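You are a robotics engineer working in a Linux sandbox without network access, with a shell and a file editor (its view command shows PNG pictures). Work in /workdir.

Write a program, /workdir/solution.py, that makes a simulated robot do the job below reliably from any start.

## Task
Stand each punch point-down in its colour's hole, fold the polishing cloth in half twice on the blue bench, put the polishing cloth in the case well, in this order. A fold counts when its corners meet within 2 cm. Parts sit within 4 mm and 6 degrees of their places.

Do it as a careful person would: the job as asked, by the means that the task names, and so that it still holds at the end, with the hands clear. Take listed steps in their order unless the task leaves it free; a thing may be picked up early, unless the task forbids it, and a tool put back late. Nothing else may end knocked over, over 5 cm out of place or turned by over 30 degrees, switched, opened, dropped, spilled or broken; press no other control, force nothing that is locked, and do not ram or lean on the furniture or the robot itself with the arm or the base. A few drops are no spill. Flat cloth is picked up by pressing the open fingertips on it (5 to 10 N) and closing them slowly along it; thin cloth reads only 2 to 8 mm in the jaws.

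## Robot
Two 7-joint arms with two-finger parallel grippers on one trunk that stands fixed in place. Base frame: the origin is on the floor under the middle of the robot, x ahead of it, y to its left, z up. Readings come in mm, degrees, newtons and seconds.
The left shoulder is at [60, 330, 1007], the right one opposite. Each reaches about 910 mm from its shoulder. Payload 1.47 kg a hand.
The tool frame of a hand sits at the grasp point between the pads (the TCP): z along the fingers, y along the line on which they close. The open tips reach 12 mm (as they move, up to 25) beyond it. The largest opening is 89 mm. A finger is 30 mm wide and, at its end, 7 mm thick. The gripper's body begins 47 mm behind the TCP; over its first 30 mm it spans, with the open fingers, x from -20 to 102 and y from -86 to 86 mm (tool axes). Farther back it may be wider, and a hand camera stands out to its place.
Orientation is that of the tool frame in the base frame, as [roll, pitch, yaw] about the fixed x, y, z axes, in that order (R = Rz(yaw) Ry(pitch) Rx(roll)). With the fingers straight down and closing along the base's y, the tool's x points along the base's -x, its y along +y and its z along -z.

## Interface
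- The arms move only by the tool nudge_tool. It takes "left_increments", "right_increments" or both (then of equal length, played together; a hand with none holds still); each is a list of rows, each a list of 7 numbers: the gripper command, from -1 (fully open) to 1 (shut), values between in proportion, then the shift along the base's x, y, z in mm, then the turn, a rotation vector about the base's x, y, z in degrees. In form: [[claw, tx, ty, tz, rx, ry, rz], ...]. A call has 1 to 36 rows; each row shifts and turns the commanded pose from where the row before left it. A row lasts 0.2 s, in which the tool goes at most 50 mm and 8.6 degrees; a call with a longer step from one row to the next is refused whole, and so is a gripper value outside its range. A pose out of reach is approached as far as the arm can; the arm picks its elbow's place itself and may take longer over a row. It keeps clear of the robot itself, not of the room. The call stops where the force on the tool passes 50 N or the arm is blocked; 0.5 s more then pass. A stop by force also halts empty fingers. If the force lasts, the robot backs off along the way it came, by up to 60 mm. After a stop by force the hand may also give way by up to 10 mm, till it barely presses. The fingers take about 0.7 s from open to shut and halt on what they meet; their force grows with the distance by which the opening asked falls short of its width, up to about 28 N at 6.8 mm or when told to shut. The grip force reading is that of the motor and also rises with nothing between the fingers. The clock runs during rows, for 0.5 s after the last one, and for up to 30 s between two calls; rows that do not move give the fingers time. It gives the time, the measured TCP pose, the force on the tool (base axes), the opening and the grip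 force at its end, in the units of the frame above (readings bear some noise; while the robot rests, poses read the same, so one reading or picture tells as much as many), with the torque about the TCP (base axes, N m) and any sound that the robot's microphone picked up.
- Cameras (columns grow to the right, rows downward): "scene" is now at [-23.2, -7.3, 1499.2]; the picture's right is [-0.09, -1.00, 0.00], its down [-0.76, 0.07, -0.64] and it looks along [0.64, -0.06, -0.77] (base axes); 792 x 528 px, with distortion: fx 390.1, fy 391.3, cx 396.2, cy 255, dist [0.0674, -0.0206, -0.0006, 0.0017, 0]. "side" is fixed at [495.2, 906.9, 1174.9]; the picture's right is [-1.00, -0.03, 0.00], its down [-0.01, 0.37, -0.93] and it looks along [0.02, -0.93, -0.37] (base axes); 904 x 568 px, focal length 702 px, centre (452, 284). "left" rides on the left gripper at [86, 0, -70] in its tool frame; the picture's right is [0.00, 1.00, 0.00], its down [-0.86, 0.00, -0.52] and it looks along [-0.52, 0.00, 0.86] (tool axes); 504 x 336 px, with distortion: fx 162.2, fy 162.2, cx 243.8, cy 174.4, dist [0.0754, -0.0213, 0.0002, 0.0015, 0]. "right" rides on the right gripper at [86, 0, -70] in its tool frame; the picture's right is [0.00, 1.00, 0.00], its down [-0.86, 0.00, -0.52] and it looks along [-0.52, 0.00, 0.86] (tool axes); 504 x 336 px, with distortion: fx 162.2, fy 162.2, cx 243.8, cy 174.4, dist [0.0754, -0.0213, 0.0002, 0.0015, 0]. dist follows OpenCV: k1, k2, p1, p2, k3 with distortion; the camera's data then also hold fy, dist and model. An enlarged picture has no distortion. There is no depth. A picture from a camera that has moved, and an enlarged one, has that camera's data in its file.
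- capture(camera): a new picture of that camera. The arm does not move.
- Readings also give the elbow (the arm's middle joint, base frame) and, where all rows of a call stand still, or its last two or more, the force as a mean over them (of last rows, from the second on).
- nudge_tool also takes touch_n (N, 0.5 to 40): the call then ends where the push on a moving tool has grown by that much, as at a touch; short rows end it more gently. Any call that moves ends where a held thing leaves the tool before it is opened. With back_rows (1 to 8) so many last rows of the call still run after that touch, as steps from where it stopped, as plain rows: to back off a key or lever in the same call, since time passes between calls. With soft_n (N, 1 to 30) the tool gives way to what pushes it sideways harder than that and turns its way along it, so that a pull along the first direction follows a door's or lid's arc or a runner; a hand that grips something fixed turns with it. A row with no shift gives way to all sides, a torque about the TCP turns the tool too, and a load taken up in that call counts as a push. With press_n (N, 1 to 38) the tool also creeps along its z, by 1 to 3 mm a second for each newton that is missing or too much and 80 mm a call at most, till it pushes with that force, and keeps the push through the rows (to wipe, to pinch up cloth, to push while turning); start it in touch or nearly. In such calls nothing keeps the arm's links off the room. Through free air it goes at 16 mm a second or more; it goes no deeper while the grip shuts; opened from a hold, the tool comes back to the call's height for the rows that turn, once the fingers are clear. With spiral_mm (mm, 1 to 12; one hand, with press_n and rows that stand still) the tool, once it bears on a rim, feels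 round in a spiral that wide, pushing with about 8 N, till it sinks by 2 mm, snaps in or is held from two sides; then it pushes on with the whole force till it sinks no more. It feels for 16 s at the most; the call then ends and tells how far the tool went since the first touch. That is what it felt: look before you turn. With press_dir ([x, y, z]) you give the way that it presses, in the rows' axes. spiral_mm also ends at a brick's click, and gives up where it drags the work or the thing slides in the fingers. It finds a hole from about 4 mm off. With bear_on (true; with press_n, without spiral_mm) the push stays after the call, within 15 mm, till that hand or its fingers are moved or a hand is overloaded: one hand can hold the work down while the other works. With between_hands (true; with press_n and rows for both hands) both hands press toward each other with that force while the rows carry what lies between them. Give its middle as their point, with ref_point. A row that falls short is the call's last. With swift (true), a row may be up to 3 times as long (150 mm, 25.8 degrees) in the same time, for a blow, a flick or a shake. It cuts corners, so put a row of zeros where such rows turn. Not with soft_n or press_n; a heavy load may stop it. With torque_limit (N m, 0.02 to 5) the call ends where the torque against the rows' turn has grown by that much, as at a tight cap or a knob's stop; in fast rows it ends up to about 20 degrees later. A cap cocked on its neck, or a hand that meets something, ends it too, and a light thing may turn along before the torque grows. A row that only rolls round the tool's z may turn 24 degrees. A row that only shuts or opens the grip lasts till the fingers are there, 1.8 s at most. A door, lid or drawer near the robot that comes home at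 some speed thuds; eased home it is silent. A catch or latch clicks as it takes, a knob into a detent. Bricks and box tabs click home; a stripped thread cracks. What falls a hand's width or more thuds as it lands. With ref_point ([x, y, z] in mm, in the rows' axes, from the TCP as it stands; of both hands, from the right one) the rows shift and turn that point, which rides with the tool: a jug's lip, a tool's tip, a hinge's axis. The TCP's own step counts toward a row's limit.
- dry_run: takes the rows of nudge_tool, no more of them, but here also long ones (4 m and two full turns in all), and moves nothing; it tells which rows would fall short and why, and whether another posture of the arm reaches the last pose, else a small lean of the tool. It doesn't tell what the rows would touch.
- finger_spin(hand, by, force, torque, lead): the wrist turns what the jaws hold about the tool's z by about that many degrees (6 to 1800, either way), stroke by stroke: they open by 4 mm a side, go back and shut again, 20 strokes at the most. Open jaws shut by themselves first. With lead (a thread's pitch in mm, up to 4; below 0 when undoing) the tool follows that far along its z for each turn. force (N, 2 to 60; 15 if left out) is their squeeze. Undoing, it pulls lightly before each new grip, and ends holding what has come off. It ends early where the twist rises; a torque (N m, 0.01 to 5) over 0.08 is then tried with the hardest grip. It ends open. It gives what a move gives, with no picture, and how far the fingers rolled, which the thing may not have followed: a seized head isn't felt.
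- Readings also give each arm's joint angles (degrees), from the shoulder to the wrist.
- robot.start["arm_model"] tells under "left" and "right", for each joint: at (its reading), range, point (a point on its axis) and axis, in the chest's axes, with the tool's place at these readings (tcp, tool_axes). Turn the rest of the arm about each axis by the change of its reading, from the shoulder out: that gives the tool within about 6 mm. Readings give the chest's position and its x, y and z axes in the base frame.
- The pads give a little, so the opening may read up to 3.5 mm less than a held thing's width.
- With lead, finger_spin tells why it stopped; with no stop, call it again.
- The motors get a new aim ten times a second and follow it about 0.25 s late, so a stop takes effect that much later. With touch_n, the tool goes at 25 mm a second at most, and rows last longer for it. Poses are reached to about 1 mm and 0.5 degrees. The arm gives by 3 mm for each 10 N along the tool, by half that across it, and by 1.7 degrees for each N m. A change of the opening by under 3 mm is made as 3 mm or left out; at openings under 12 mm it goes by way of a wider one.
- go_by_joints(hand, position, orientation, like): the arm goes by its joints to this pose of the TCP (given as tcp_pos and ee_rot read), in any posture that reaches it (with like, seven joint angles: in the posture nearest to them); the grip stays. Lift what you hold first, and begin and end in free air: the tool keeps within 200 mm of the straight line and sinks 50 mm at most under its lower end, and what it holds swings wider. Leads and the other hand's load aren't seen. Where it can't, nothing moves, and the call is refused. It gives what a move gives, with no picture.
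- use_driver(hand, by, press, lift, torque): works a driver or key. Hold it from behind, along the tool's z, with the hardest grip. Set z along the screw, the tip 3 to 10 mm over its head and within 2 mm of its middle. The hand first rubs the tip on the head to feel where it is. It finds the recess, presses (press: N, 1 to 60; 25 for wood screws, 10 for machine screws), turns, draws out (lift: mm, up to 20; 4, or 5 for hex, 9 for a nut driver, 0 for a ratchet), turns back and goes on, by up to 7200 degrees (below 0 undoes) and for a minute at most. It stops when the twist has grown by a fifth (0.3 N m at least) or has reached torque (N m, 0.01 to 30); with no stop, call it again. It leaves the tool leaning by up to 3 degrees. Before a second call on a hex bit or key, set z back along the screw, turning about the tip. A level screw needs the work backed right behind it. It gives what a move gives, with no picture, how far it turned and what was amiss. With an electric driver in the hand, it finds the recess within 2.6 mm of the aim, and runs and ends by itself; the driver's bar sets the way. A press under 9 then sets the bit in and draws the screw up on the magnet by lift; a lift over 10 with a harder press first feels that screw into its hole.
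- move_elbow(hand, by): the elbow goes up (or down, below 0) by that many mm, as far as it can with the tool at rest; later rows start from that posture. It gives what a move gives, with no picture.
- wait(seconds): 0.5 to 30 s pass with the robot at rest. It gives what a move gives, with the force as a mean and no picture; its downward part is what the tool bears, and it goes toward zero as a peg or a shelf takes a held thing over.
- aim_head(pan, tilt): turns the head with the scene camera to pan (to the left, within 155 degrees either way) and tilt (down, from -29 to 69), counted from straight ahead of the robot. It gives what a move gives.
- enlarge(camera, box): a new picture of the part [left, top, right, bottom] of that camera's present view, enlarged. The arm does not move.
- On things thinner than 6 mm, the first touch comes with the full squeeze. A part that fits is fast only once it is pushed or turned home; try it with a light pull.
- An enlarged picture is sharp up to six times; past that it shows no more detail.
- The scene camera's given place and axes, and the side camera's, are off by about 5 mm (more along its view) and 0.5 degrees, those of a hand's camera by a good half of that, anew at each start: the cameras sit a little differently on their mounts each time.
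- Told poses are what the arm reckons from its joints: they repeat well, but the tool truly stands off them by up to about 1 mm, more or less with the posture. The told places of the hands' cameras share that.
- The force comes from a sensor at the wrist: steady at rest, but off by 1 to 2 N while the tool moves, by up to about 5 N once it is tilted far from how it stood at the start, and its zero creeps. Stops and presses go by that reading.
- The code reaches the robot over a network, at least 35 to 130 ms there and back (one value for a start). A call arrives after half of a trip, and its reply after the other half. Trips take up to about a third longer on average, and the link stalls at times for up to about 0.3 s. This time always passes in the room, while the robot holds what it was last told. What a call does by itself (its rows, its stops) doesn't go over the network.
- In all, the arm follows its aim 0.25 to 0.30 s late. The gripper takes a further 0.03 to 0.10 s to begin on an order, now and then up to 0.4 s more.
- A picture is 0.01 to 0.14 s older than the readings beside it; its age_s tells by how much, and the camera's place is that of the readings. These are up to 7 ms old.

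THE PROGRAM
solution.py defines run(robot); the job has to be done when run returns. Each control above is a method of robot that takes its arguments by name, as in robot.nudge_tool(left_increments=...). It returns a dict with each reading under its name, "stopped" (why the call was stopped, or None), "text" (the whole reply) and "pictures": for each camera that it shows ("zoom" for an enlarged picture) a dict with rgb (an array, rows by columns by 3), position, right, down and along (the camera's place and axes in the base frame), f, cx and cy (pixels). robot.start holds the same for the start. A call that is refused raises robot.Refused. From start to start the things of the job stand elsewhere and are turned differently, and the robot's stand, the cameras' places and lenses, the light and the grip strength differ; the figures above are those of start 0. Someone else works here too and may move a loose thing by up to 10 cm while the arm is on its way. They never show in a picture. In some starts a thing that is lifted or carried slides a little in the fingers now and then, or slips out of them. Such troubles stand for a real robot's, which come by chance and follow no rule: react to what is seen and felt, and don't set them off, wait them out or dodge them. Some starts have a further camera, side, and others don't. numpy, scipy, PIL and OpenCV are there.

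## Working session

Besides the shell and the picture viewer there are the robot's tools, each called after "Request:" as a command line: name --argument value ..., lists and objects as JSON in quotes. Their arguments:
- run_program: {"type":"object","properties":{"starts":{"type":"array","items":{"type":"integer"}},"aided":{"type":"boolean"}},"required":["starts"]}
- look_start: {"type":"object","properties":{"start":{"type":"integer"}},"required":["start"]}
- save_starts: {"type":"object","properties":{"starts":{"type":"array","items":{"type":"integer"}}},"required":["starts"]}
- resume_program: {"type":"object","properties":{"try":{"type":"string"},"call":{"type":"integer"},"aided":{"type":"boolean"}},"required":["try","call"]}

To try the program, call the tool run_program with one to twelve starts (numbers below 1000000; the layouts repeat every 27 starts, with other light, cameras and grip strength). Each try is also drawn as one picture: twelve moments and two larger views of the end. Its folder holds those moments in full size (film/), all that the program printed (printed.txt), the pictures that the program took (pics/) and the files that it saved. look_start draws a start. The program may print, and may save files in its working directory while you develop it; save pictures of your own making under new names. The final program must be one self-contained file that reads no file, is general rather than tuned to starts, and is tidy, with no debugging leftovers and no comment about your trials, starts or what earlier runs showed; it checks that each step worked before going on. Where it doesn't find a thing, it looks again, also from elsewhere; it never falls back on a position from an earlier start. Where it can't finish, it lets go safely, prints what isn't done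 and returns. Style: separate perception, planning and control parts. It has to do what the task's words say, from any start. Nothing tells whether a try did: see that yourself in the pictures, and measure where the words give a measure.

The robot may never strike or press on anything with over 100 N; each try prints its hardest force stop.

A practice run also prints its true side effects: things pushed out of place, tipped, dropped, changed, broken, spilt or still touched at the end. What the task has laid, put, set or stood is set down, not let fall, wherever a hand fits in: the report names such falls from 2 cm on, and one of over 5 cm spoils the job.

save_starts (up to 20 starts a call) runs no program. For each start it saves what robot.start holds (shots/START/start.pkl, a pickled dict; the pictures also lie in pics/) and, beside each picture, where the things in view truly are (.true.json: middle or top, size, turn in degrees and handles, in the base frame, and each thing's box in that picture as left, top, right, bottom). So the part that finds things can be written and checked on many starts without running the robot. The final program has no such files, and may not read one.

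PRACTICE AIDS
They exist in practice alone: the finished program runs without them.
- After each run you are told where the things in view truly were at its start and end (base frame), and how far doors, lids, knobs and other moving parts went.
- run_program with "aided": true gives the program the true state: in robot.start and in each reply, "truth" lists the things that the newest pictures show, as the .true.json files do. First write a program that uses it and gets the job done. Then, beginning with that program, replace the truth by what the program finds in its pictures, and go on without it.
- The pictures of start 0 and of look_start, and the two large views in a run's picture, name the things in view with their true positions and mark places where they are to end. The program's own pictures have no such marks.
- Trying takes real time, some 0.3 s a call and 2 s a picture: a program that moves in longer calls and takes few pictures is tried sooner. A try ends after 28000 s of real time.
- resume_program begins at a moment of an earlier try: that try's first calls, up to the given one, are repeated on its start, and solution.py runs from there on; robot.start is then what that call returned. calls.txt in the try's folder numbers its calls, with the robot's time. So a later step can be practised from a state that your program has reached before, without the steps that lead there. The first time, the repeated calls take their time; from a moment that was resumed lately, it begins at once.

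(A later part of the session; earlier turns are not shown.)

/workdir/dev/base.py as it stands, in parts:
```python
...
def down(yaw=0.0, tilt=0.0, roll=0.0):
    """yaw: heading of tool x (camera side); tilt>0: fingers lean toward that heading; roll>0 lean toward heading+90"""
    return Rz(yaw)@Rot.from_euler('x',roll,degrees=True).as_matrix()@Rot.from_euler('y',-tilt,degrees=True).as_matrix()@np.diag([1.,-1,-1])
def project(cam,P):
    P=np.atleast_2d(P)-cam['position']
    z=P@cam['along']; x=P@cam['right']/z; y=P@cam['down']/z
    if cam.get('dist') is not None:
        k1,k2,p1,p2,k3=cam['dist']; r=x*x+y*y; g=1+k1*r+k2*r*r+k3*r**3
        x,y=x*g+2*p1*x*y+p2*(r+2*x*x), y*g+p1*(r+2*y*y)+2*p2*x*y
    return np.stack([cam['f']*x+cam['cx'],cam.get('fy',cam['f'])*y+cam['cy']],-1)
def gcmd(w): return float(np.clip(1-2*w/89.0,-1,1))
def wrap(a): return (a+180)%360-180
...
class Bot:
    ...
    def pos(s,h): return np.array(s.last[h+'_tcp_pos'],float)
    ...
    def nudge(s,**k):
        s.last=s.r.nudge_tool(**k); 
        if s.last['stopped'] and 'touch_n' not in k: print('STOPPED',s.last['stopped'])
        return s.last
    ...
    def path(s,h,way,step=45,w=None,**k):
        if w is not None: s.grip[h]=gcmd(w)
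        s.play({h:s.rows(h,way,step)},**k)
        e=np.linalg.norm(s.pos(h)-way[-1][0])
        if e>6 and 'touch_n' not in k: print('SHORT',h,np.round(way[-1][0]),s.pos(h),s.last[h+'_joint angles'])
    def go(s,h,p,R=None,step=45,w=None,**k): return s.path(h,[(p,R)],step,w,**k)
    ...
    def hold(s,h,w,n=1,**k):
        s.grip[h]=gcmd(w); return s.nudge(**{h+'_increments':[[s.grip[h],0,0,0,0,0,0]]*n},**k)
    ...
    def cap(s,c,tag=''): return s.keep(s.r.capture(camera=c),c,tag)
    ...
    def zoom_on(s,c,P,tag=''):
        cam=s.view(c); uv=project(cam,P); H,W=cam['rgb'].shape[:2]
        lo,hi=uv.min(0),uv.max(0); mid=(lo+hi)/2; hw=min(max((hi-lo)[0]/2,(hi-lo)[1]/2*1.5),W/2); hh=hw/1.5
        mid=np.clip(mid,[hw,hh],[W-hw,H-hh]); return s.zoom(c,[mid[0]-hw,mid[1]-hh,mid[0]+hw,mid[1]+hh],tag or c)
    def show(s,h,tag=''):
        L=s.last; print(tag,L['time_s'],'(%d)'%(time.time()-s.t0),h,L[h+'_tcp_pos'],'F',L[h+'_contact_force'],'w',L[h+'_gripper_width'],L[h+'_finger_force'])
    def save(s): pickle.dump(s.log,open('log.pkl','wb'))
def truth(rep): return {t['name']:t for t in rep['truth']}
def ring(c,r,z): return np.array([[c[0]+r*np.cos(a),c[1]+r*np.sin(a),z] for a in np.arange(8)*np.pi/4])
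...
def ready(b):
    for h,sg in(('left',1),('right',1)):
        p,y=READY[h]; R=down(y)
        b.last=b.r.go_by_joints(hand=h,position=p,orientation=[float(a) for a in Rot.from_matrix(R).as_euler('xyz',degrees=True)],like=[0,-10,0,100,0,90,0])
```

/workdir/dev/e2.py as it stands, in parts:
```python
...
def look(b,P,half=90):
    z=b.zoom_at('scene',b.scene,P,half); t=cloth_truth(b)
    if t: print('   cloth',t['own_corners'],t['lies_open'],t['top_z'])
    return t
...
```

Request:
run_program --starts '[0,2,7,8,16,20,26,10]' --aided true

```text
start 0: the program ran to its end; ended at 17 s after 11 calls; force stops 0; side effects: none; picture: runs/006_start0/film.png
truly, at the start (base frame, mm): gift case middle [584.0, 55.0, 771.0], turned -21.0 degrees; white grip punch middle [702.0, -238.0, 802.0], turned -95.0 degrees; yellow grip punch middle [579.0, -226.0, 804.0], turned -95.0 degrees; orange grip punch middle [764.0, -243.0, 806.0], turned -95.0 degrees; red grip punch middle [641.0, -232.0, 808.0], turned -95.0 degrees; pink grip punch middle [795.0, -246.0, 810.0], turned -95.0 degrees; purple grip punch middle [548.0, -223.0, 812.0], turned -95.0 degrees; blue grip punch middle [672.0, -235.0, 814.0], turned -95.0 degrees; green grip punch middle [734.0, -241.0, 816.0], turned -95.0 degrees; black grip punch middle [610.0, -229.0, 818.0], turned -95.0 degrees; polishing cloth middle [578.0, 357.0, 756.0], its own corners [[617.0, 404.0, 741.0], [651.0, 302.0, 760.0], [620.0, 237.0, 741.0], [488.0, 411.0, 741.0]], 36% lying open; blue bench top [755.0, 150.0, 740.0], turned -90.0 degrees; case well top [577.0, 37.0, 746.0], turned -21.0 degrees
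truly, at the end (base frame, mm): gift case middle [584.0, 55.0, 771.0], turned -21.0 degrees; white grip punch middle [702.0, -238.0, 802.0], turned -95.0 degrees; yellow grip punch middle [579.0, -226.0, 804.0], turned -95.0 degrees; orange grip punch middle [764.0, -243.0, 806.0], turned -95.0 degrees; red grip punch middle [641.0, -232.0, 808.0], turned -95.0 degrees; pink grip punch middle [795.0, -246.0, 810.0], turned -95.0 degrees; purple grip punch middle [548.0, -223.0, 812.0], turned -95.0 degrees; blue grip punch middle [672.0, -235.0, 814.0], turned -95.0 degrees; green grip punch middle [734.0, -241.0, 816.0], turned -95.0 degrees; black grip punch middle [610.0, -229.0, 818.0], turned -95.0 degrees; polishing cloth middle [578.0, 357.0, 756.0], its own corners [[617.0, 404.0, 741.0], [651.0, 302.0, 760.0], [620.0, 237.0, 741.0], [488.0, 411.0, 741.0]], 36% lying open; blue bench top [755.0, 150.0, 740.0], turned -90.0 degrees; case well top [577.0, 37.0, 746.0], turned -21.0 degrees; tempering block middle [672.0, -235.0, 771.0], turned -5.0 degrees
7.2 [-3.5, -13.7, -11.7, 109.1, -2.7, 84.3, -14.6] [-6.5, -15.7, -3.1, 111.3, -0.8, 84.3, -9.4] 21.29457139968872
16.6 [8.4, 20.6, 37.3, 103.8, -28.3, 26.4, 21.4] 65.4029893875122

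start 2: the program ran to its end; ended at 16 s after 11 calls; force stops 0; side effects: none; picture: runs/006_start2/film.png
truly, at the start (base frame, mm): gift case middle [633.0, -26.0, 771.0], turned 60.0 degrees; white grip punch middle [584.0, -312.0, 802.0], turned -90.0 degrees; yellow grip punch middle [460.0, -311.0, 804.0], turned -90.0 degrees; orange grip punch middle [646.0, -312.0, 806.0], turned -90.0 degrees; red grip punch middle [522.0, -312.0, 808.0], turned -90.0 degrees; pink grip punch middle [677.0, -312.0, 810.0], turned -90.0 degrees; purple grip punch middle [429.0, -311.0, 812.0], turned -90.0 degrees; blue grip punch middle [553.0, -312.0, 814.0], turned -90.0 degrees; green grip punch middle [615.0, -312.0, 816.0], turned -90.0 degrees; black grip punch middle [491.0, -312.0, 818.0], turned -90.0 degrees; polishing cloth middle [595.0, 313.0, 755.0], its own corners [[589.0, 382.0, 743.0], [674.0, 358.0, 743.0], [694.0, 243.0, 741.0], [455.0, 275.0, 741.0]], 39% lying open; blue bench top [755.0, 100.0, 740.0], turned -90.0 degrees; case well top [649.0, -36.0, 746.0], turned 60.0 degrees
truly, at the end (base frame, mm): gift case middle [633.0, -26.0, 771.0], turned 60.0 degrees; white grip punch middle [584.0, -312.0, 802.0], turned -90.0 degrees; yellow grip punch middle [460.0, -311.0, 804.0], turned -90.0 degrees; orange grip punch middle [646.0, -312.0, 806.0], turned -90.0 degrees; red grip punch middle [522.0, -312.0, 808.0], turned -90.0 degrees; pink grip punch middle [677.0, -312.0, 810.0], turned -90.0 degrees; purple grip punch middle [429.0, -311.0, 812.0], turned -90.0 degrees; blue grip punch middle [553.0, -312.0, 814.0], turned -90.0 degrees; green grip punch middle [615.0, -312.0, 816.0], turned -90.0 degrees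; black grip punch middle [491.0, -312.0, 818.0], turned -90.0 degrees; polishing cloth middle [595.0, 313.0, 755.0], its own corners [[589.0, 382.0, 743.0], [674.0, 358.0, 743.0], [694.0, 243.0, 741.0], [455.0, 275.0, 741.0]], 39% lying open; blue bench top [755.0, 100.0, 740.0], turned -90.0 degrees; case well top [649.0, -36.0, 746.0], turned 60.0 degrees; tempering block middle [553.0, -312.0, 771.0], turned 0.0 degrees
7.0 [-4.6, -13.7, -10.9, 109.2, -2.3, 84.2, -15.1] [-10.4, -15.8, 0.4, 111.4, -0.1, 84.1, -9.9] 25.575720071792603
16.1 [7.0, -7.1, 30.4, 133.2, 6.6, 18.2, -2.6] 66.90905523300171

start 7: the program ran to its end; ended at 15 s after 11 calls; force stops 0; side effects: none; picture: runs/006_start7/film.png
truly, at the start (base frame, mm): gift case middle [696.0, 9.0, 771.0], turned 66.0 degrees; white grip punch middle [578.0, -247.0, 802.0], turned -80.0 degrees; yellow grip punch middle [456.0, -267.0, 804.0], turned -80.0 degrees; orange grip punch middle [639.0, -236.0, 806.0], turned -80.0 degrees; red grip punch middle [517.0, -257.0, 808.0], turned -80.0 degrees; pink grip punch middle [670.0, -231.0, 810.0], turned -80.0 degrees; purple grip punch middle [425.0, -273.0, 812.0], turned -80.0 degrees; blue grip punch middle [548.0, -252.0, 814.0], turned -80.0 degrees; green grip punch middle [609.0, -241.0, 816.0], turned -80.0 degrees; black grip punch middle [487.0, -262.0, 818.0], turned -80.0 degrees; polishing cloth middle [580.0, 359.0, 758.0], its own corners [[605.0, 430.0, 741.0], [689.0, 337.0, 754.0], [635.0, 257.0, 741.0], [503.0, 365.0, 743.0]], 37% lying open; blue bench top [755.0, 150.0, 740.0], turned -90.0 degrees; case well top [713.0, 1.0, 746.0], turned 66.0 degrees; tempering block middle [548.0, -252.0, 771.0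], turned 10.0 degrees
truly, at the end (base frame, mm): gift case middle [696.0, 9.0, 771.0], turned 66.0 degrees; white grip punch middle [578.0, -247.0, 802.0], turned -80.0 degrees; yellow grip punch middle [456.0, -267.0, 804.0], turned -80.0 degrees; orange grip punch middle [639.0, -236.0, 806.0], turned -80.0 degrees; red grip punch middle [517.0, -257.0, 808.0], turned -80.0 degrees; pink grip punch middle [670.0, -231.0, 810.0], turned -80.0 degrees; purple grip punch middle [425.0, -273.0, 812.0], turned -80.0 degrees; blue grip punch middle [548.0, -252.0, 814.0], turned -80.0 degrees; green grip punch middle [609.0, -241.0, 816.0], turned -80.0 degrees; black grip punch middle [487.0, -262.0, 818.0], turned -80.0 degrees; polishing cloth middle [580.0, 359.0, 758.0], its own corners [[605.0, 430.0, 741.0], [689.0, 337.0, 754.0], [635.0, 257.0, 741.0], [503.0, 365.0, 743.0]], 37% lying open; blue bench top [755.0, 150.0, 740.0], turned -90.0 degrees; case well top [713.0, 1.0, 746.0], turned 66.0 degrees; tempering block middle [548.0, -252.0, 771.0], turned 10.0 degrees
6.7 [-5.7, -13.6, -9.7, 109.1, -2.3, 84.2, -14.8] [-8.7, -15.6, -1.3, 111.2, -0.3, 84.4, -9.8] 21.195348501205444
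15.3 [-9.1, 8.0, 45.7, 119.3, -17.3, 20.9, 14.4] 58.409873247146606

start 8: the program ran to its end; ended at 18 s after 11 calls; force stops 0; side effects: none; picture: runs/006_start8/film.png
truly, at the start (base frame, mm): gift case middle [686.0, -80.0, 771.0], turned 92.0 degrees; white grip punch middle [738.0, -380.0, 802.0], turned -80.0 degrees; yellow grip punch middle [615.0, -401.0, 804.0], turned -80.0 degrees; orange grip punch middle [799.0, -369.0, 806.0], turned -80.0 degrees; red grip punch middle [677.0, -390.0, 808.0], turned -80.0 degrees; pink grip punch middle [829.0, -364.0, 810.0], turned -80.0 degrees; purple grip punch middle [585.0, -406.0, 812.0], turned -80.0 degrees; blue grip punch middle [707.0, -385.0, 814.0], turned -80.0 degrees; green grip punch middle [768.0, -374.0, 816.0], turned -80.0 degrees; black grip punch middle [646.0, -395.0, 818.0], turned -80.0 degrees; polishing cloth middle [677.0, 242.0, 758.0], its own corners [[698.0, 310.0, 741.0], [770.0, 245.0, 741.0], [744.0, 148.0, 744.0], [597.0, 285.0, 741.0]], 35% lying open; blue bench top [855.0, 50.0, 740.0], turned -90.0 degrees; case well top [705.0, -79.0, 746.0], turned 92.0 degrees; tempering block middle [707.0, -385.0, 771.0], turned 10.0 degrees
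truly, at the end (base frame, mm): gift case middle [686.0, -80.0, 771.0], turned 92.0 degrees; white grip punch middle [738.0, -380.0, 802.0], turned -80.0 degrees; yellow grip punch middle [615.0, -401.0, 804.0], turned -80.0 degrees; orange grip punch middle [799.0, -369.0, 806.0], turned -80.0 degrees; red grip punch middle [677.0, -390.0, 808.0], turned -80.0 degrees; pink grip punch middle [829.0, -364.0, 810.0], turned -80.0 degrees; purple grip punch middle [585.0, -406.0, 812.0], turned -80.0 degrees; blue grip punch middle [707.0, -385.0, 814.0], turned -80.0 degrees; green grip punch middle [768.0, -374.0, 816.0], turned -80.0 degrees; black grip punch middle [646.0, -395.0, 818.0], turned -80.0 degrees; polishing cloth middle [677.0, 242.0, 758.0], its own corners [[698.0, 310.0, 741.0], [770.0, 245.0, 741.0], [744.0, 148.0, 744.0], [597.0, 285.0, 741.0]], 35% lying open; blue bench top [855.0, 50.0, 740.0], turned -90.0 degrees; case well top [705.0, -79.0, 746.0], turned 92.0 degrees; tempering block middle [707.0, -385.0, 771.0], turned 10.0 degrees
7.4 [-5.6, -13.6, -10.0, 109.1, -2.2, 84.3, -15.0] [-8.8, -15.8, -1.3, 111.4, -0.2, 84.2, -10.1] 24.784119606018066
18.3 [25.4, -9.6, 0.1, 136.6, -1.0, 18.3, 1.8] 73.05717539787292

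start 16: the program ran to its end; ended at 16 s after 11 calls; force stops 0; side effects: none; picture: runs/006_start16/film.png
truly, at the start (base frame, mm): gift case middle [697.0, -49.0, 771.0], turned -169.0 degrees; white grip punch middle [671.0, -369.0, 802.0], turned -89.0 degrees; yellow grip punch middle [547.0, -372.0, 804.0], turned -89.0 degrees; orange grip punch middle [733.0, -367.0, 806.0], turned -89.0 degrees; red grip punch middle [609.0, -370.0, 808.0], turned -89.0 degrees; pink grip punch middle [764.0, -366.0, 810.0], turned -89.0 degrees; purple grip punch middle [517.0, -372.0, 812.0], turned -89.0 degrees; blue grip punch middle [641.0, -369.0, 814.0], turned -89.0 degrees; green grip punch middle [702.0, -368.0, 816.0], turned -89.0 degrees; black grip punch middle [579.0, -371.0, 818.0], turned -89.0 degrees; polishing cloth middle [531.0, 209.0, 756.0], its own corners [[541.0, 264.0, 741.0], [602.0, 203.0, 773.0], [623.0, 123.0, 741.0], [427.0, 215.0, 741.0]], 37% lying open; blue bench top [805.0, 50.0, 740.0], turned -90.0 degrees; case well top [693.0, -31.0, 746.0], turned -169.0 degrees
truly, at the end (base frame, mm): gift case middle [697.0, -49.0, 771.0], turned -169.0 degrees; white grip punch middle [671.0, -369.0, 802.0], turned -89.0 degrees; yellow grip punch middle [547.0, -372.0, 804.0], turned -89.0 degrees; orange grip punch middle [733.0, -367.0, 806.0], turned -89.0 degrees; red grip punch middle [609.0, -370.0, 808.0], turned -89.0 degrees; pink grip punch middle [764.0, -366.0, 810.0], turned -89.0 degrees; purple grip punch middle [517.0, -372.0, 812.0], turned -89.0 degrees; blue grip punch middle [641.0, -369.0, 814.0], turned -89.0 degrees; green grip punch middle [702.0, -368.0, 816.0], turned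 -89.0 degrees; black grip punch middle [579.0, -371.0, 818.0], turned -89.0 degrees; polishing cloth middle [531.0, 209.0, 756.0], its own corners [[541.0, 264.0, 741.0], [602.0, 203.0, 773.0], [623.0, 123.0, 741.0], [427.0, 215.0, 741.0]], 37% lying open; blue bench top [805.0, 50.0, 740.0], turned -90.0 degrees; case well top [693.0, -31.0, 746.0], turned -169.0 degrees; tempering block middle [641.0, -369.0, 771.0], turned 1.0 degrees
7.1 [-5.2, -13.6, -10.1, 109.1, -2.6, 84.2, -14.8] [-8.1, -15.7, -1.8, 111.3, -0.4, 84.2, -9.8] 28.967523097991943
16.4 [-5.0, 8.0, 21.3, 117.3, -7.4, 20.5, 5.2] 77.91689109802246

start 20: the program ran to its end; ended at 16 s after 11 calls; force stops 0; side effects: none; picture: runs/006_start20/film.png
truly, at the start (base frame, mm): gift case middle [682.0, 99.0, 771.0], turned 179.0 degrees; white grip punch middle [699.0, -288.0, 802.0], turned -74.0 degrees; yellow grip punch middle [580.0, -322.0, 804.0], turned -74.0 degrees; orange grip punch middle [759.0, -270.0, 806.0], turned -74.0 degrees; red grip punch middle [640.0, -305.0, 808.0], turned -74.0 degrees; pink grip punch middle [789.0, -262.0, 810.0], turned -74.0 degrees; purple grip punch middle [551.0, -331.0, 812.0], turned -74.0 degrees; blue grip punch middle [670.0, -296.0, 814.0], turned -74.0 degrees; green grip punch middle [729.0, -279.0, 816.0], turned -74.0 degrees; black grip punch middle [610.0, -313.0, 818.0], turned -74.0 degrees; polishing cloth middle [476.0, 340.0, 757.0], its own corners [[487.0, 404.0, 741.0], [545.0, 340.0, 775.0], [561.0, 267.0, 741.0], [382.0, 345.0, 741.0]], 34% lying open; blue bench top [755.0, 150.0, 740.0], turned -90.0 degrees; case well top [682.0, 118.0, 746.0], turned 179.0 degrees
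truly, at the end (base frame, mm): gift case middle [682.0, 99.0, 771.0], turned 179.0 degrees; white grip punch middle [699.0, -288.0, 802.0], turned -74.0 degrees; yellow grip punch middle [580.0, -322.0, 804.0], turned -74.0 degrees; orange grip punch middle [759.0, -270.0, 806.0], turned -74.0 degrees; red grip punch middle [640.0, -305.0, 808.0], turned -74.0 degrees; pink grip punch middle [789.0, -262.0, 810.0], turned -74.0 degrees; purple grip punch middle [551.0, -331.0, 812.0], turned -74.0 degrees; blue grip punch middle [670.0, -296.0, 814.0], turned -74.0 degrees; green grip punch middle [729.0, -279.0, 816.0], turned -74.0 degrees; black grip punch middle [610.0, -313.0, 818.0], turned -74.0 degrees; polishing cloth middle [476.0, 340.0, 757.0], its own corners [[487.0, 404.0, 741.0], [545.0, 340.0, 775.0], [561.0, 267.0, 741.0], [382.0, 345.0, 741.0]], 34% lying open; blue bench top [755.0, 150.0, 740.0], turned -90.0 degrees; case well top [682.0, 118.0, 746.0], turned 179.0 degrees; tempering block middle [670.0, -296.0, 771.0], turned 16.0 degrees
6.9 [-5.5, -13.6, -10.0, 109.2, -2.2, 84.2, -15.1] [-11.2, -15.7, 0.9, 111.3, 0.1, 84.3, -10.2] 25.111369371414185
15.5 [6.5, 13.1, 24.1, 111.2, -14.3, 22.4, 11.3] 70.52948474884033

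start 26: the program ran to its end; ended at 17 s after 11 calls; force stops 0; side effects: none; picture: runs/006_start26/film.png
truly, at the start (base frame, mm): gift case middle [638.0, -37.0, 771.0], turned -125.0 degrees; white grip punch middle [604.0, -287.0, 802.0], turned -93.0 degrees; yellow grip punch middle [481.0, -281.0, 804.0], turned -93.0 degrees; orange grip punch middle [667.0, -290.0, 806.0], turned -93.0 degrees; red grip punch middle [543.0, -284.0, 808.0], turned -93.0 degrees; pink grip punch middle [697.0, -291.0, 810.0], turned -93.0 degrees; purple grip punch middle [450.0, -280.0, 812.0], turned -93.0 degrees; blue grip punch middle [574.0, -286.0, 814.0], turned -93.0 degrees; green grip punch middle [636.0, -288.0, 816.0], turned -93.0 degrees; black grip punch middle [512.0, -283.0, 818.0], turned -93.0 degrees; polishing cloth middle [548.0, 299.0, 759.0], its own corners [[544.0, 366.0, 741.0], [618.0, 337.0, 757.0], [624.0, 197.0, 741.0], [468.0, 305.0, 741.0]], 33% lying open; blue bench top [755.0, 100.0, 740.0], turned -90.0 degrees; case well top [622.0, -26.0, 746.0], turned -125.0 degrees
truly, at the end (base frame, mm): gift case middle [638.0, -37.0, 771.0], turned -125.0 degrees; white grip punch middle [604.0, -287.0, 802.0], turned -93.0 degrees; yellow grip punch middle [481.0, -281.0, 804.0], turned -93.0 degrees; orange grip punch middle [667.0, -290.0, 806.0], turned -93.0 degrees; red grip punch middle [543.0, -284.0, 808.0], turned -93.0 degrees; pink grip punch middle [697.0, -291.0, 810.0], turned -93.0 degrees; purple grip punch middle [450.0, -280.0, 812.0], turned -93.0 degrees; blue grip punch middle [574.0, -286.0, 814.0], turned -93.0 degrees; green grip punch middle [636.0, -288.0, 816.0], turned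 -93.0 degrees; black grip punch middle [512.0, -283.0, 818.0], turned -93.0 degrees; polishing cloth middle [548.0, 299.0, 759.0], its own corners [[544.0, 366.0, 741.0], [618.0, 337.0, 757.0], [624.0, 197.0, 741.0], [468.0, 305.0, 741.0]], 33% lying open; blue bench top [755.0, 100.0, 740.0], turned -90.0 degrees; case well top [622.0, -26.0, 746.0], turned -125.0 degrees; tempering block middle [574.0, -286.0, 771.0], turned -3.0 degrees
7.1 [-4.8, -13.5, -10.7, 109.0, -2.3, 84.3, -14.9] [-8.6, -15.8, -1.3, 111.5, -0.4, 84.0, -9.8] 25.1343834400177
16.6 [-22.3, 13.8, 44.4, 113.2, -21.3, 23.1, 14.9] 70.11381387710571

start 10: the program ran to its end; ended at 17 s after 11 calls; force stops 0; side effects: none; picture: runs/006_start10/film.png
truly, at the start (base frame, mm): gift case middle [736.0, -103.0, 771.0], turned 33.0 degrees; white grip punch middle [686.0, -450.0, 802.0], turned -108.0 degrees; yellow grip punch middle [569.0, -412.0, 804.0], turned -108.0 degrees; orange grip punch middle [745.0, -469.0, 806.0], turned -108.0 degrees; red grip punch middle [627.0, -431.0, 808.0], turned -108.0 degrees; pink grip punch middle [775.0, -479.0, 810.0], turned -108.0 degrees; purple grip punch middle [539.0, -402.0, 812.0], turned -108.0 degrees; blue grip punch middle [657.0, -441.0, 814.0], turned -108.0 degrees; green grip punch middle [716.0, -460.0, 816.0], turned -108.0 degrees; black grip punch middle [598.0, -421.0, 818.0], turned -108.0 degrees; polishing cloth middle [514.0, 234.0, 755.0], its own corners [[527.0, 286.0, 742.0], [600.0, 268.0, 742.0], [607.0, 159.0, 741.0], [376.0, 210.0, 741.0]], 40% lying open; blue bench top [755.0, 0.0, 740.0], turned -90.0 degrees; case well top [746.0, -119.0, 746.0], turned 33.0 degrees
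truly, at the end (base frame, mm): gift case middle [736.0, -103.0, 771.0], turned 33.0 degrees; white grip punch middle [686.0, -450.0, 802.0], turned -108.0 degrees; yellow grip punch middle [569.0, -412.0, 804.0], turned -108.0 degrees; orange grip punch middle [745.0, -469.0, 806.0], turned -108.0 degrees; red grip punch middle [627.0, -431.0, 808.0], turned -108.0 degrees; pink grip punch middle [775.0, -479.0, 810.0], turned -108.0 degrees; purple grip punch middle [539.0, -402.0, 812.0], turned -108.0 degrees; blue grip punch middle [657.0, -441.0, 814.0], turned -108.0 degrees; green grip punch middle [716.0, -460.0, 816.0], turned -108.0 degrees; black grip punch middle [598.0, -421.0, 818.0], turned -108.0 degrees; polishing cloth middle [514.0, 234.0, 755.0], its own corners [[527.0, 286.0, 742.0], [600.0, 268.0, 742.0], [607.0, 159.0, 741.0], [376.0, 210.0, 741.0]], 40% lying open; case well top [746.0, -119.0, 746.0], turned 33.0 degrees
7.1 [-4.2, -13.8, -11.2, 109.3, -2.4, 84.1, -15.0] [-6.8, -15.7, -2.7, 111.3, -0.9, 84.3, -9.5] 24.551947355270386
17.1 [3.7, 10.8, 23.6, 114.1, -11.5, 21.1, 8.8] 70.66087532043457
```

```bash
ls /workdir/runs
```

```text
003_start5
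004_start5
005_start1
005_start4
005_start9
006_start0
006_start10
006_start16
006_start2
006_start20
006_start26
006_start7
006_start8
```

```bash
cd /workdir; ls runs/006_start0; cat > dev/vis.py <<'E'
import sys,pickle,numpy as np,cv2
sys.path.insert(0,'/workdir/dev')
from base import project
def load(run): return pickle.load(open(f'/workdir/runs/{run}/log.pkl','rb'))
def cloth_of(e):
    t=[t for t in (e['truth'] or []) if t['name']=='polishing cloth']; return t[0] if t else None
def marked(e,label=''):
    im=np.ascontiguousarray(e['pic']['rgb']).copy(); t=cloth_of(e)
    if t:
        for i,(u,v) in enumerate(project(e['pic'],np.array(t['own_corners']))):
            if abs(u)<5000 and abs(v)<5000:
                cv2.circle(im,(int(u),int(v)),4,(255,0,0),1); cv2.putText(im,str(i),(int(u)+5,int(v)),0,0.5,(255,0,0),1)
        label+=' %.2f'%t['lies_open']
    cv2.putText(im,label+' '+e['tag'],(3,14),0,0.5,(255,255,255),1); return im
def sheet(ims,cols,w,out):
    ims=[cv2.resize(i,(w,int(i.shape[0]*w/i.shape[1])),interpolation=cv2.INTER_AREA) for i in ims]
    h=max(i.shape[0] for i in ims); W=np.zeros((h*((len(ims)+cols-1)//cols),w*cols,3),np.uint8)
    for k,i in enumerate(ims): W[h*(k//cols):h*(k//cols)+i.shape[0],w*(k%cols):w*(k%cols+1)]=i
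    cv2.imwrite(out,W[:,:,::-1])
E
python3 - <<'E'
import sys; sys.path.insert(0,'dev')
from vis import *
ims=[]
for s in [0,2,7,8,16,20,26,10]:
    L=load(f'006_start{s}')
    ims+= [marked(L[0],str(s)),marked(L[1],str(s))]
sheet(ims,4,500,'v/a.png')
E
```

```text
calls.txt
film
film.png
log.pkl
pics
printed.txt
solution.py
```

View /workdir/v/a.png

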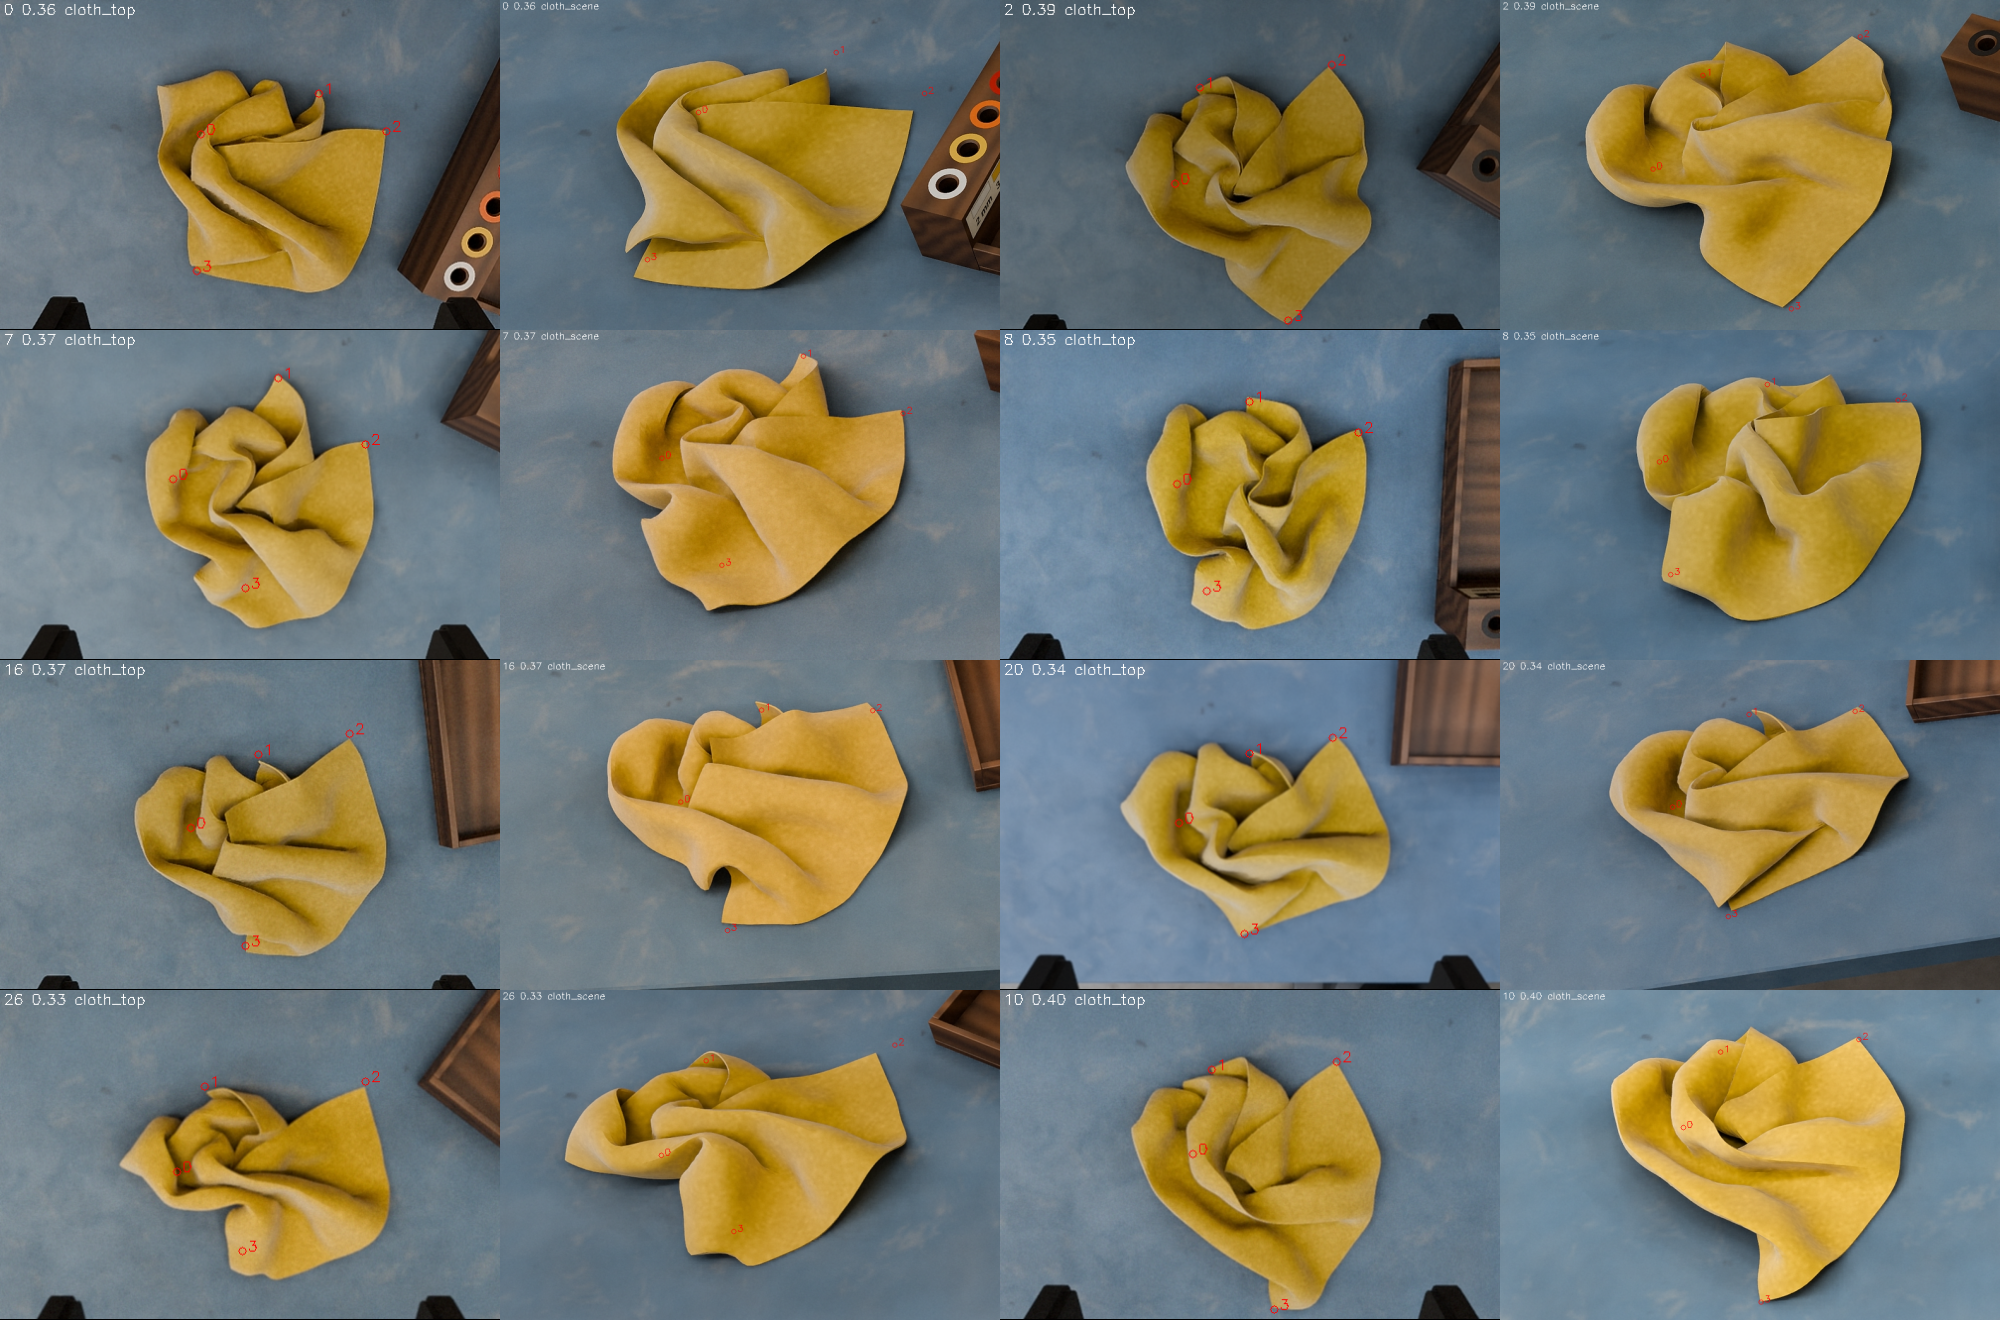

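```bash
cd /workdir; cat > dev/cl.py <<'E'
Z=740.0; L=280.0
def unit(a): return np.array([np.cos(np.radians(a)),np.sin(np.radians(a))])
def ang(v): return float(np.degrees(np.arctan2(v[1],v[0])))
def rectify(pic,c,half,z=Z+1,res=1.0):
    n=int(2*half/res); g=(np.arange(n)-n/2+.5)*res
    X,Y=np.meshgrid(c[0]+g,c[1]+g,indexing='ij'); P=np.stack([X.ravel(),Y.ravel(),np.full(n*n,z)],1)
    uv=project(pic,P).reshape(n,n,2).astype(np.float32)
    return cv2.remap(pic['rgb'],uv[...,0],uv[...,1],cv2.INTER_LINEAR)
def yellow(im):
    f=im.astype(np.float32); r,g,bl=f[...,0],f[...,1],f[...,2]
    return ((g-bl)>0.22*g+4)&(g>0.62*r)
def cloth_truth(b):
    t=[t for t in b.shot['truth'] if t['name']=='polishing cloth']
    return t[0] if t else None
def top(b,c,tag,r=220,h=330):
    b.path('left',[([*b.pos('left')[:2],max(b.pos('left')[2],Z+110)],None),([c[0]-20,c[1],Z+h],down(0,20))],w=89,step=48)
    p=b.zoom_on('left',ring(c,r,Z),tag); t=cloth_truth(b)
    print(tag,b.last['time_s'],'(%d)'%(time.time()-b.t0),t['own_corners'],t['lies_open'],t['top_z']); b.save(); return p,t
def inward(pic,k,r=30):
    a=np.arange(0,360,3); P=np.array([[*(k[:2]+r*unit(x)),Z+1] for x in a]); uv=np.round(project(pic,P)).astype(int)
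    uv=np.clip(uv,0,np.array(pic['rgb'].shape[1::-1])-1); m=yellow(pic['rgb'])[uv[:,1],uv[:,0]]
    return ang(np.sum([unit(x) for x in a[m]],0)),m.sum()*3
def near(a,ref,per=180): return ref+(a-ref+per/2)%per-per/2
def pinch_rows(w,n=5): return [[gcmd(w*(1-(i+1)/n)),0,0,0,0,0,0] for i in range(n)]+[[1,0,0,0,0,0,0]]
def pinch(b,h,p,yaw,w=30,press=7,hz=27):
    b.path(h,[([p[0],p[1],Z+90],down(yaw)),([p[0],p[1],Z+hz+6],down(yaw)),([p[0],p[1],Z+hz],down(yaw))],w=w,step=48)
    b.hold(h,w,2,press_n=press)
    b.grip[h]=1; b.nudge(**{h+'_increments':pinch_rows(w)},press_n=press); b.show(h,'pinched')
    return b.last[h+'_finger_force']>10
E
cat > dev/e4.py <<'E'
def run(robot):
    b=Bot(robot); T=truth(robot.start); ready(b)
    c=T['polishing cloth']; var={7:0,16:1,26:2}[{580:7,531:16,548:26}[int(c['centre'][0])]]
    xe=T['blue bench']['top'][0]-405
    pic,t=top(b,c['centre'],'start',150)
    k=np.array(t['own_corners'][2]); a,arc=inward(pic,k); print('inward',a,arc)
    if var in(0,2): yaw=near(a+90,0); p=k[:2]+unit(a)*35
    else: yaw=near(a+90,0); p=k[:2]+unit(a)*35
    ok=pinch(b,'left',p,yaw); b.cap('left','pinch')
    spot=np.array([xe+90,330.]); d=unit(35); yaw2=yaw+wrap(35-a)
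    if abs(yaw2)>160: yaw2=np.sign(yaw2)*160
    far=spot+d*300
    b.path('left',[([*p,Z+200],down(yaw)),([*far,Z+430],down(yaw2))],step=45); b.show('left','up')
    b.cap('side','hang'); print(cloth_truth(b)['own_corners'])
    if var==0:
        b.path('left',[([*far,Z+370],down(yaw2)),([*(spot+d*20),Z+45],down(yaw2)),([*(spot-d*30),Z+32],down(yaw2))],step=35)
    elif var==1:
        # fast swing out, then pull back low
        b.go('left',[*(spot),Z+420],down(yaw2))
        v=lambda s,z:[1,*map(float,d*s),z,0,0,0]
        b.nudge(left_increments=[v(100,0),v(140,-30),v(60,-100),v(-100,-110),v(-120,-90),v(-80,-50)],swift=True)
        b.go('left',[*(spot-d*30),Z+32],down(yaw2),step=30)
    else:
        n=np.array([-d[1],d[0]])
        b.path('left',[([*far,Z+370],down(yaw2)),([*(spot+d*200+n*90),Z+220],down(yaw2)),([*(spot+d*100-n*60),Z+80],down(yaw2)),([*(spot+n*30),Z+35],down(yaw2)),([*(spot-d*30),Z+32],down(yaw2))],step=35)
    b.hold('left',40,1)
    pic,t=top(b,spot+d*160,'laid')
    b.cap('side','laid'); b.save()
E
cat dev/base.py dev/cl.py dev/e4.py > solution.py
```

```text
(no output)
```

Request:
run_program --starts '[7,16,26]' --aided true

```text
start 7: the program ran to its end; ended at 24 s after 15 calls; force stops 0; side effects: none; picture: runs/007_start7/film.png
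truly, at the start (base frame, mm): gift case middle [696.0, 9.0, 771.0], turned 66.0 degrees; white grip punch middle [578.0, -247.0, 802.0], turned -80.0 degrees; yellow grip punch middle [456.0, -267.0, 804.0], turned -80.0 degrees; orange grip punch middle [639.0, -236.0, 806.0], turned -80.0 degrees; red grip punch middle [517.0, -257.0, 808.0], turned -80.0 degrees; pink grip punch middle [670.0, -231.0, 810.0], turned -80.0 degrees; purple grip punch middle [425.0, -273.0, 812.0], turned -80.0 degrees; blue grip punch middle [548.0, -252.0, 814.0], turned -80.0 degrees; green grip punch middle [609.0, -241.0, 816.0], turned -80.0 degrees; black grip punch middle [487.0, -262.0, 818.0], turned -80.0 degrees; polishing cloth middle [580.0, 359.0, 758.0], its own corners [[605.0, 430.0, 741.0], [689.0, 337.0, 754.0], [635.0, 257.0, 741.0], [503.0, 365.0, 743.0]], 37% lying open; blue bench top [755.0, 150.0, 740.0], turned -90.0 degrees; case well top [713.0, 1.0, 746.0], turned 66.0 degrees; tempering block middle [548.0, -252.0, 771.0], turned 10.0 degrees
truly, at the end (base frame, mm): gift case middle [696.0, 9.0, 771.0], turned 66.0 degrees; white grip punch middle [578.0, -247.0, 802.0], turned -80.0 degrees; yellow grip punch middle [456.0, -267.0, 804.0], turned -80.0 degrees; orange grip punch middle [639.0, -236.0, 806.0], turned -80.0 degrees; red grip punch middle [517.0, -257.0, 808.0], turned -80.0 degrees; pink grip punch middle [670.0, -231.0, 810.0], turned -80.0 degrees; purple grip punch middle [425.0, -273.0, 812.0], turned -80.0 degrees; blue grip punch middle [548.0, -252.0, 814.0], turned -80.0 degrees; green grip punch middle [609.0, -241.0, 816.0], turned -80.0 degrees; black grip punch middle [487.0, -262.0, 818.0], turned -80.0 degrees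; polishing cloth middle [582.0, 358.0, 757.0], its own corners [[605.0, 430.0, 741.0], [689.0, 338.0, 754.0], [638.0, 251.0, 741.0], [503.0, 365.0, 743.0]], 37% lying open; blue bench top [755.0, 150.0, 740.0], turned -90.0 degrees; case well top [713.0, 1.0, 746.0], turned 66.0 degrees; tempering block middle [548.0, -252.0, 771.0], turned 10.0 degrees
start 8.3 (21) [[605.0, 430.0, 741.0], [689.0, 337.0, 754.0], [635.0, 257.0, 741.0], [503.0, 365.0, 743.0]] 0.37 796.0
inward 142.5 96
pinched 15.2 (71) left [609.0, 278.0, 766.1] F [0.0, 0.1, 7.3] w 0.0 22.3
SHORT left [ 686.  502. 1170.] [ 667.5  456.2 1116.3] [-12.9, 45.9, 5.6, 24.3, -4.7, 109.5, -43.1]
up 19.1 (99) left [667.5, 456.2, 1116.3] F [0.6, 0.1, 0.0] w 0.0 21.7
[[605.0, 430.0, 741.0], [689.0, 338.0, 754.0], [638.0, 251.0, 741.0], [503.0, 365.0, 743.0]]
SHORT left [415. 313. 772.] [ 667.6  458.2 1114.7] [-13.1, 46.0, 5.7, 24.5, -4.9, 109.4, -44.7]
laid 23.8 (123) [[605.0, 430.0, 741.0], [689.0, 338.0, 754.0], [638.0, 251.0, 741.0], [503.0, 365.0, 743.0]] 0.37 792.0

start 16: the program ran to its end; ended at 34 s after 17 calls; force stops 0; side effects: none; picture: runs/007_start16/film.png
truly, at the start (base frame, mm): gift case middle [697.0, -49.0, 771.0], turned -169.0 degrees; white grip punch middle [671.0, -369.0, 802.0], turned -89.0 degrees; yellow grip punch middle [547.0, -372.0, 804.0], turned -89.0 degrees; orange grip punch middle [733.0, -367.0, 806.0], turned -89.0 degrees; red grip punch middle [609.0, -370.0, 808.0], turned -89.0 degrees; pink grip punch middle [764.0, -366.0, 810.0], turned -89.0 degrees; purple grip punch middle [517.0, -372.0, 812.0], turned -89.0 degrees; blue grip punch middle [641.0, -369.0, 814.0], turned -89.0 degrees; green grip punch middle [702.0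, -368.0, 816.0], turned -89.0 degrees; black grip punch middle [579.0, -371.0, 818.0], turned -89.0 degrees; polishing cloth middle [531.0, 209.0, 756.0], its own corners [[541.0, 264.0, 741.0], [602.0, 203.0, 773.0], [623.0, 123.0, 741.0], [427.0, 215.0, 741.0]], 37% lying open; blue bench top [805.0, 50.0, 740.0], turned -90.0 degrees; case well top [693.0, -31.0, 746.0], turned -169.0 degrees
truly, at the end (base frame, mm): gift case middle [697.0, -49.0, 771.0], turned -169.0 degrees; white grip punch middle [671.0, -369.0, 802.0], turned -89.0 degrees; yellow grip punch middle [547.0, -372.0, 804.0], turned -89.0 degrees; orange grip punch middle [733.0, -367.0, 806.0], turned -89.0 degrees; red grip punch middle [609.0, -370.0, 808.0], turned -89.0 degrees; pink grip punch middle [764.0, -366.0, 810.0], turned -89.0 degrees; purple grip punch middle [517.0, -372.0, 812.0], turned -89.0 degrees; blue grip punch middle [641.0, -369.0, 814.0], turned -89.0 degrees; green grip punch middle [702.0, -368.0, 816.0], turned -89.0 degrees; black grip punch middle [579.0, -371.0, 818.0], turned -89.0 degrees; polishing cloth middle [535.0, 206.0, 755.0], its own corners [[542.0, 263.0, 741.0], [609.0, 187.0, 775.0], [624.0, 116.0, 741.0], [427.0, 215.0, 741.0]], 38% lying open; blue bench top [805.0, 50.0, 740.0], turned -90.0 degrees; case well top [693.0, -31.0, 746.0], turned -169.0 degrees; tempering block middle [641.0, -369.0, 771.0], turned 1.0 degrees
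start 9.1 (24) [[541.0, 264.0, 741.0], [602.0, 203.0, 773.0], [623.0, 123.0, 741.0], [427.0, 215.0, 741.0]] 0.37 783.0
inward 169.5 78
pinched 16.3 (81) left [591.0, 129.5, 766.7] F [-0.6, -0.5, 6.9] w 0.0 20.2
SHORT left [ 736.  502. 1170.] [ 690.2  387.9 1095.8] [-8.7, 50.4, 17.5, 20.6, -14.6, 109.5, -16.8]
up 20.2 (112) left [690.2, 387.9, 1095.8] F [0.1, -1.1, 0.4] w 0.0 20.1
[[542.0, 263.0, 741.0], [609.0, 187.0, 775.0], [624.0, 116.0, 741.0], [427.0, 215.0, 741.0]]
laid 34.1 (181) [[542.0, 263.0, 741.0], [609.0, 187.0, 775.0], [624.0, 116.0, 741.0], [427.0, 215.0, 741.0]] 0.38 783.0

start 26: the program ran to its end; ended at 26 s after 15 calls; force stops 0; side effects: none; picture: runs/007_start26/film.png
truly, at the start (base frame, mm): gift case middle [638.0, -37.0, 771.0], turned -125.0 degrees; white grip punch middle [604.0, -287.0, 802.0], turned -93.0 degrees; yellow grip punch middle [481.0, -281.0, 804.0], turned -93.0 degrees; orange grip punch middle [667.0, -290.0, 806.0], turned -93.0 degrees; red grip punch middle [543.0, -284.0, 808.0], turned -93.0 degrees; pink grip punch middle [697.0, -291.0, 810.0], turned -93.0 degrees; purple grip punch middle [450.0, -280.0, 812.0], turned -93.0 degrees; blue grip punch middle [574.0, -286.0, 814.0], turned -93.0 degrees; green grip punch middle [636.0, -288.0, 816.0], turned -93.0 degrees; black grip punch middle [512.0, -283.0, 818.0], turned -93.0 degrees; polishing cloth middle [548.0, 299.0, 759.0], its own corners [[544.0, 366.0, 741.0], [618.0, 337.0, 757.0], [624.0, 197.0, 741.0], [468.0, 305.0, 741.0]], 33% lying open; blue bench top [755.0, 100.0, 740.0], turned -90.0 degrees; case well top [622.0, -26.0, 746.0], turned -125.0 degrees
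truly, at the end (base frame, mm): gift case middle [638.0, -37.0, 771.0], turned -125.0 degrees; white grip punch middle [604.0, -287.0, 802.0], turned -93.0 degrees; yellow grip punch middle [481.0, -281.0, 804.0], turned -93.0 degrees; orange grip punch middle [667.0, -290.0, 806.0], turned -93.0 degrees; red grip punch middle [543.0, -284.0, 808.0], turned -93.0 degrees; pink grip punch middle [697.0, -291.0, 810.0], turned -93.0 degrees; purple grip punch middle [450.0, -280.0, 812.0], turned -93.0 degrees; blue grip punch middle [574.0, -286.0, 814.0], turned -93.0 degrees; green grip punch middle [636.0, -288.0, 816.0], turned -93.0 degrees; black grip punch middle [512.0, -283.0, 818.0], turned -93.0 degrees; polishing cloth middle [610.0, 308.0, 757.0], its own corners [[553.0, 361.0, 741.0], [633.0, 344.0, 741.0], [723.0, 293.0, 741.0], [555.0, 184.0, 741.0]], 34% lying open; blue bench top [755.0, 100.0, 740.0], turned -90.0 degrees; case well top [622.0, -26.0, 746.0], turned -125.0 degrees; tempering block middle [574.0, -286.0, 771.0], turned -3.0 degrees
start 8.9 (28) [[544.0, 366.0, 741.0], [618.0, 337.0, 757.0], [624.0, 197.0, 741.0], [468.0, 305.0, 741.0]] 0.33 792.0
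inward 157.5 78
pinched 16.1 (91) left [593.7, 209.3, 766.6] F [-0.6, -0.7, 7.4] w 1.3 27.8
STOPPED stopped in row 11 (left hand): the held thing left the tool; the commanded pose is now the measured one
SHORT left [ 686.  502. 1170.] [ 624.8  320.4 1021.7] [-7.7, 17.8, 10.5, 85.5, -3.1, 77.2, 24.3]
up 18.9 (126) left [624.8, 320.4, 1021.7] F [0.2, -0.1, 0.0] w 0.0 23.0
[[553.0, 361.0, 741.0], [633.0, 344.0, 741.0], [723.0, 293.0, 741.0], [555.0, 184.0, 741.0]]
SHORT left [415. 313. 772.] [ 675.3  472.9 1095.6] [-15.8, 49.8, 12.8, 21.3, -10.2, 109.2, -53.4]
laid 25.5 (165) [[553.0, 361.0, 741.0], [633.0, 344.0, 741.0], [723.0, 293.0, 741.0], [555.0, 184.0, 741.0]] 0.34 797.0
```

```bash
cd /workdir; cat > dev/show.py <<'E'
#!/usr/bin/env python3
import sys,glob,os,re; sys.path.insert(0,'/workdir/dev')
from vis import *
run=sys.argv[1]; cols=int(sys.argv[2]); w=int(sys.argv[3]); pat=sys.argv[4] if len(sys.argv)>4 else '.'
ims=[]
for d in sorted(glob.glob(f'/workdir/runs/{run}*')):
    n=os.path.basename(d)
    if not os.path.exists(d+'/log.pkl'): continue
    ims+=[marked(e,n[4:]) for e in load(n) if re.search(pat,e['tag'])]
sheet(ims,cols,w,'/workdir/v/a.png')
E
chmod +x dev/show.py; dev/show.py 007 5 400
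```

```text
(no output)
```

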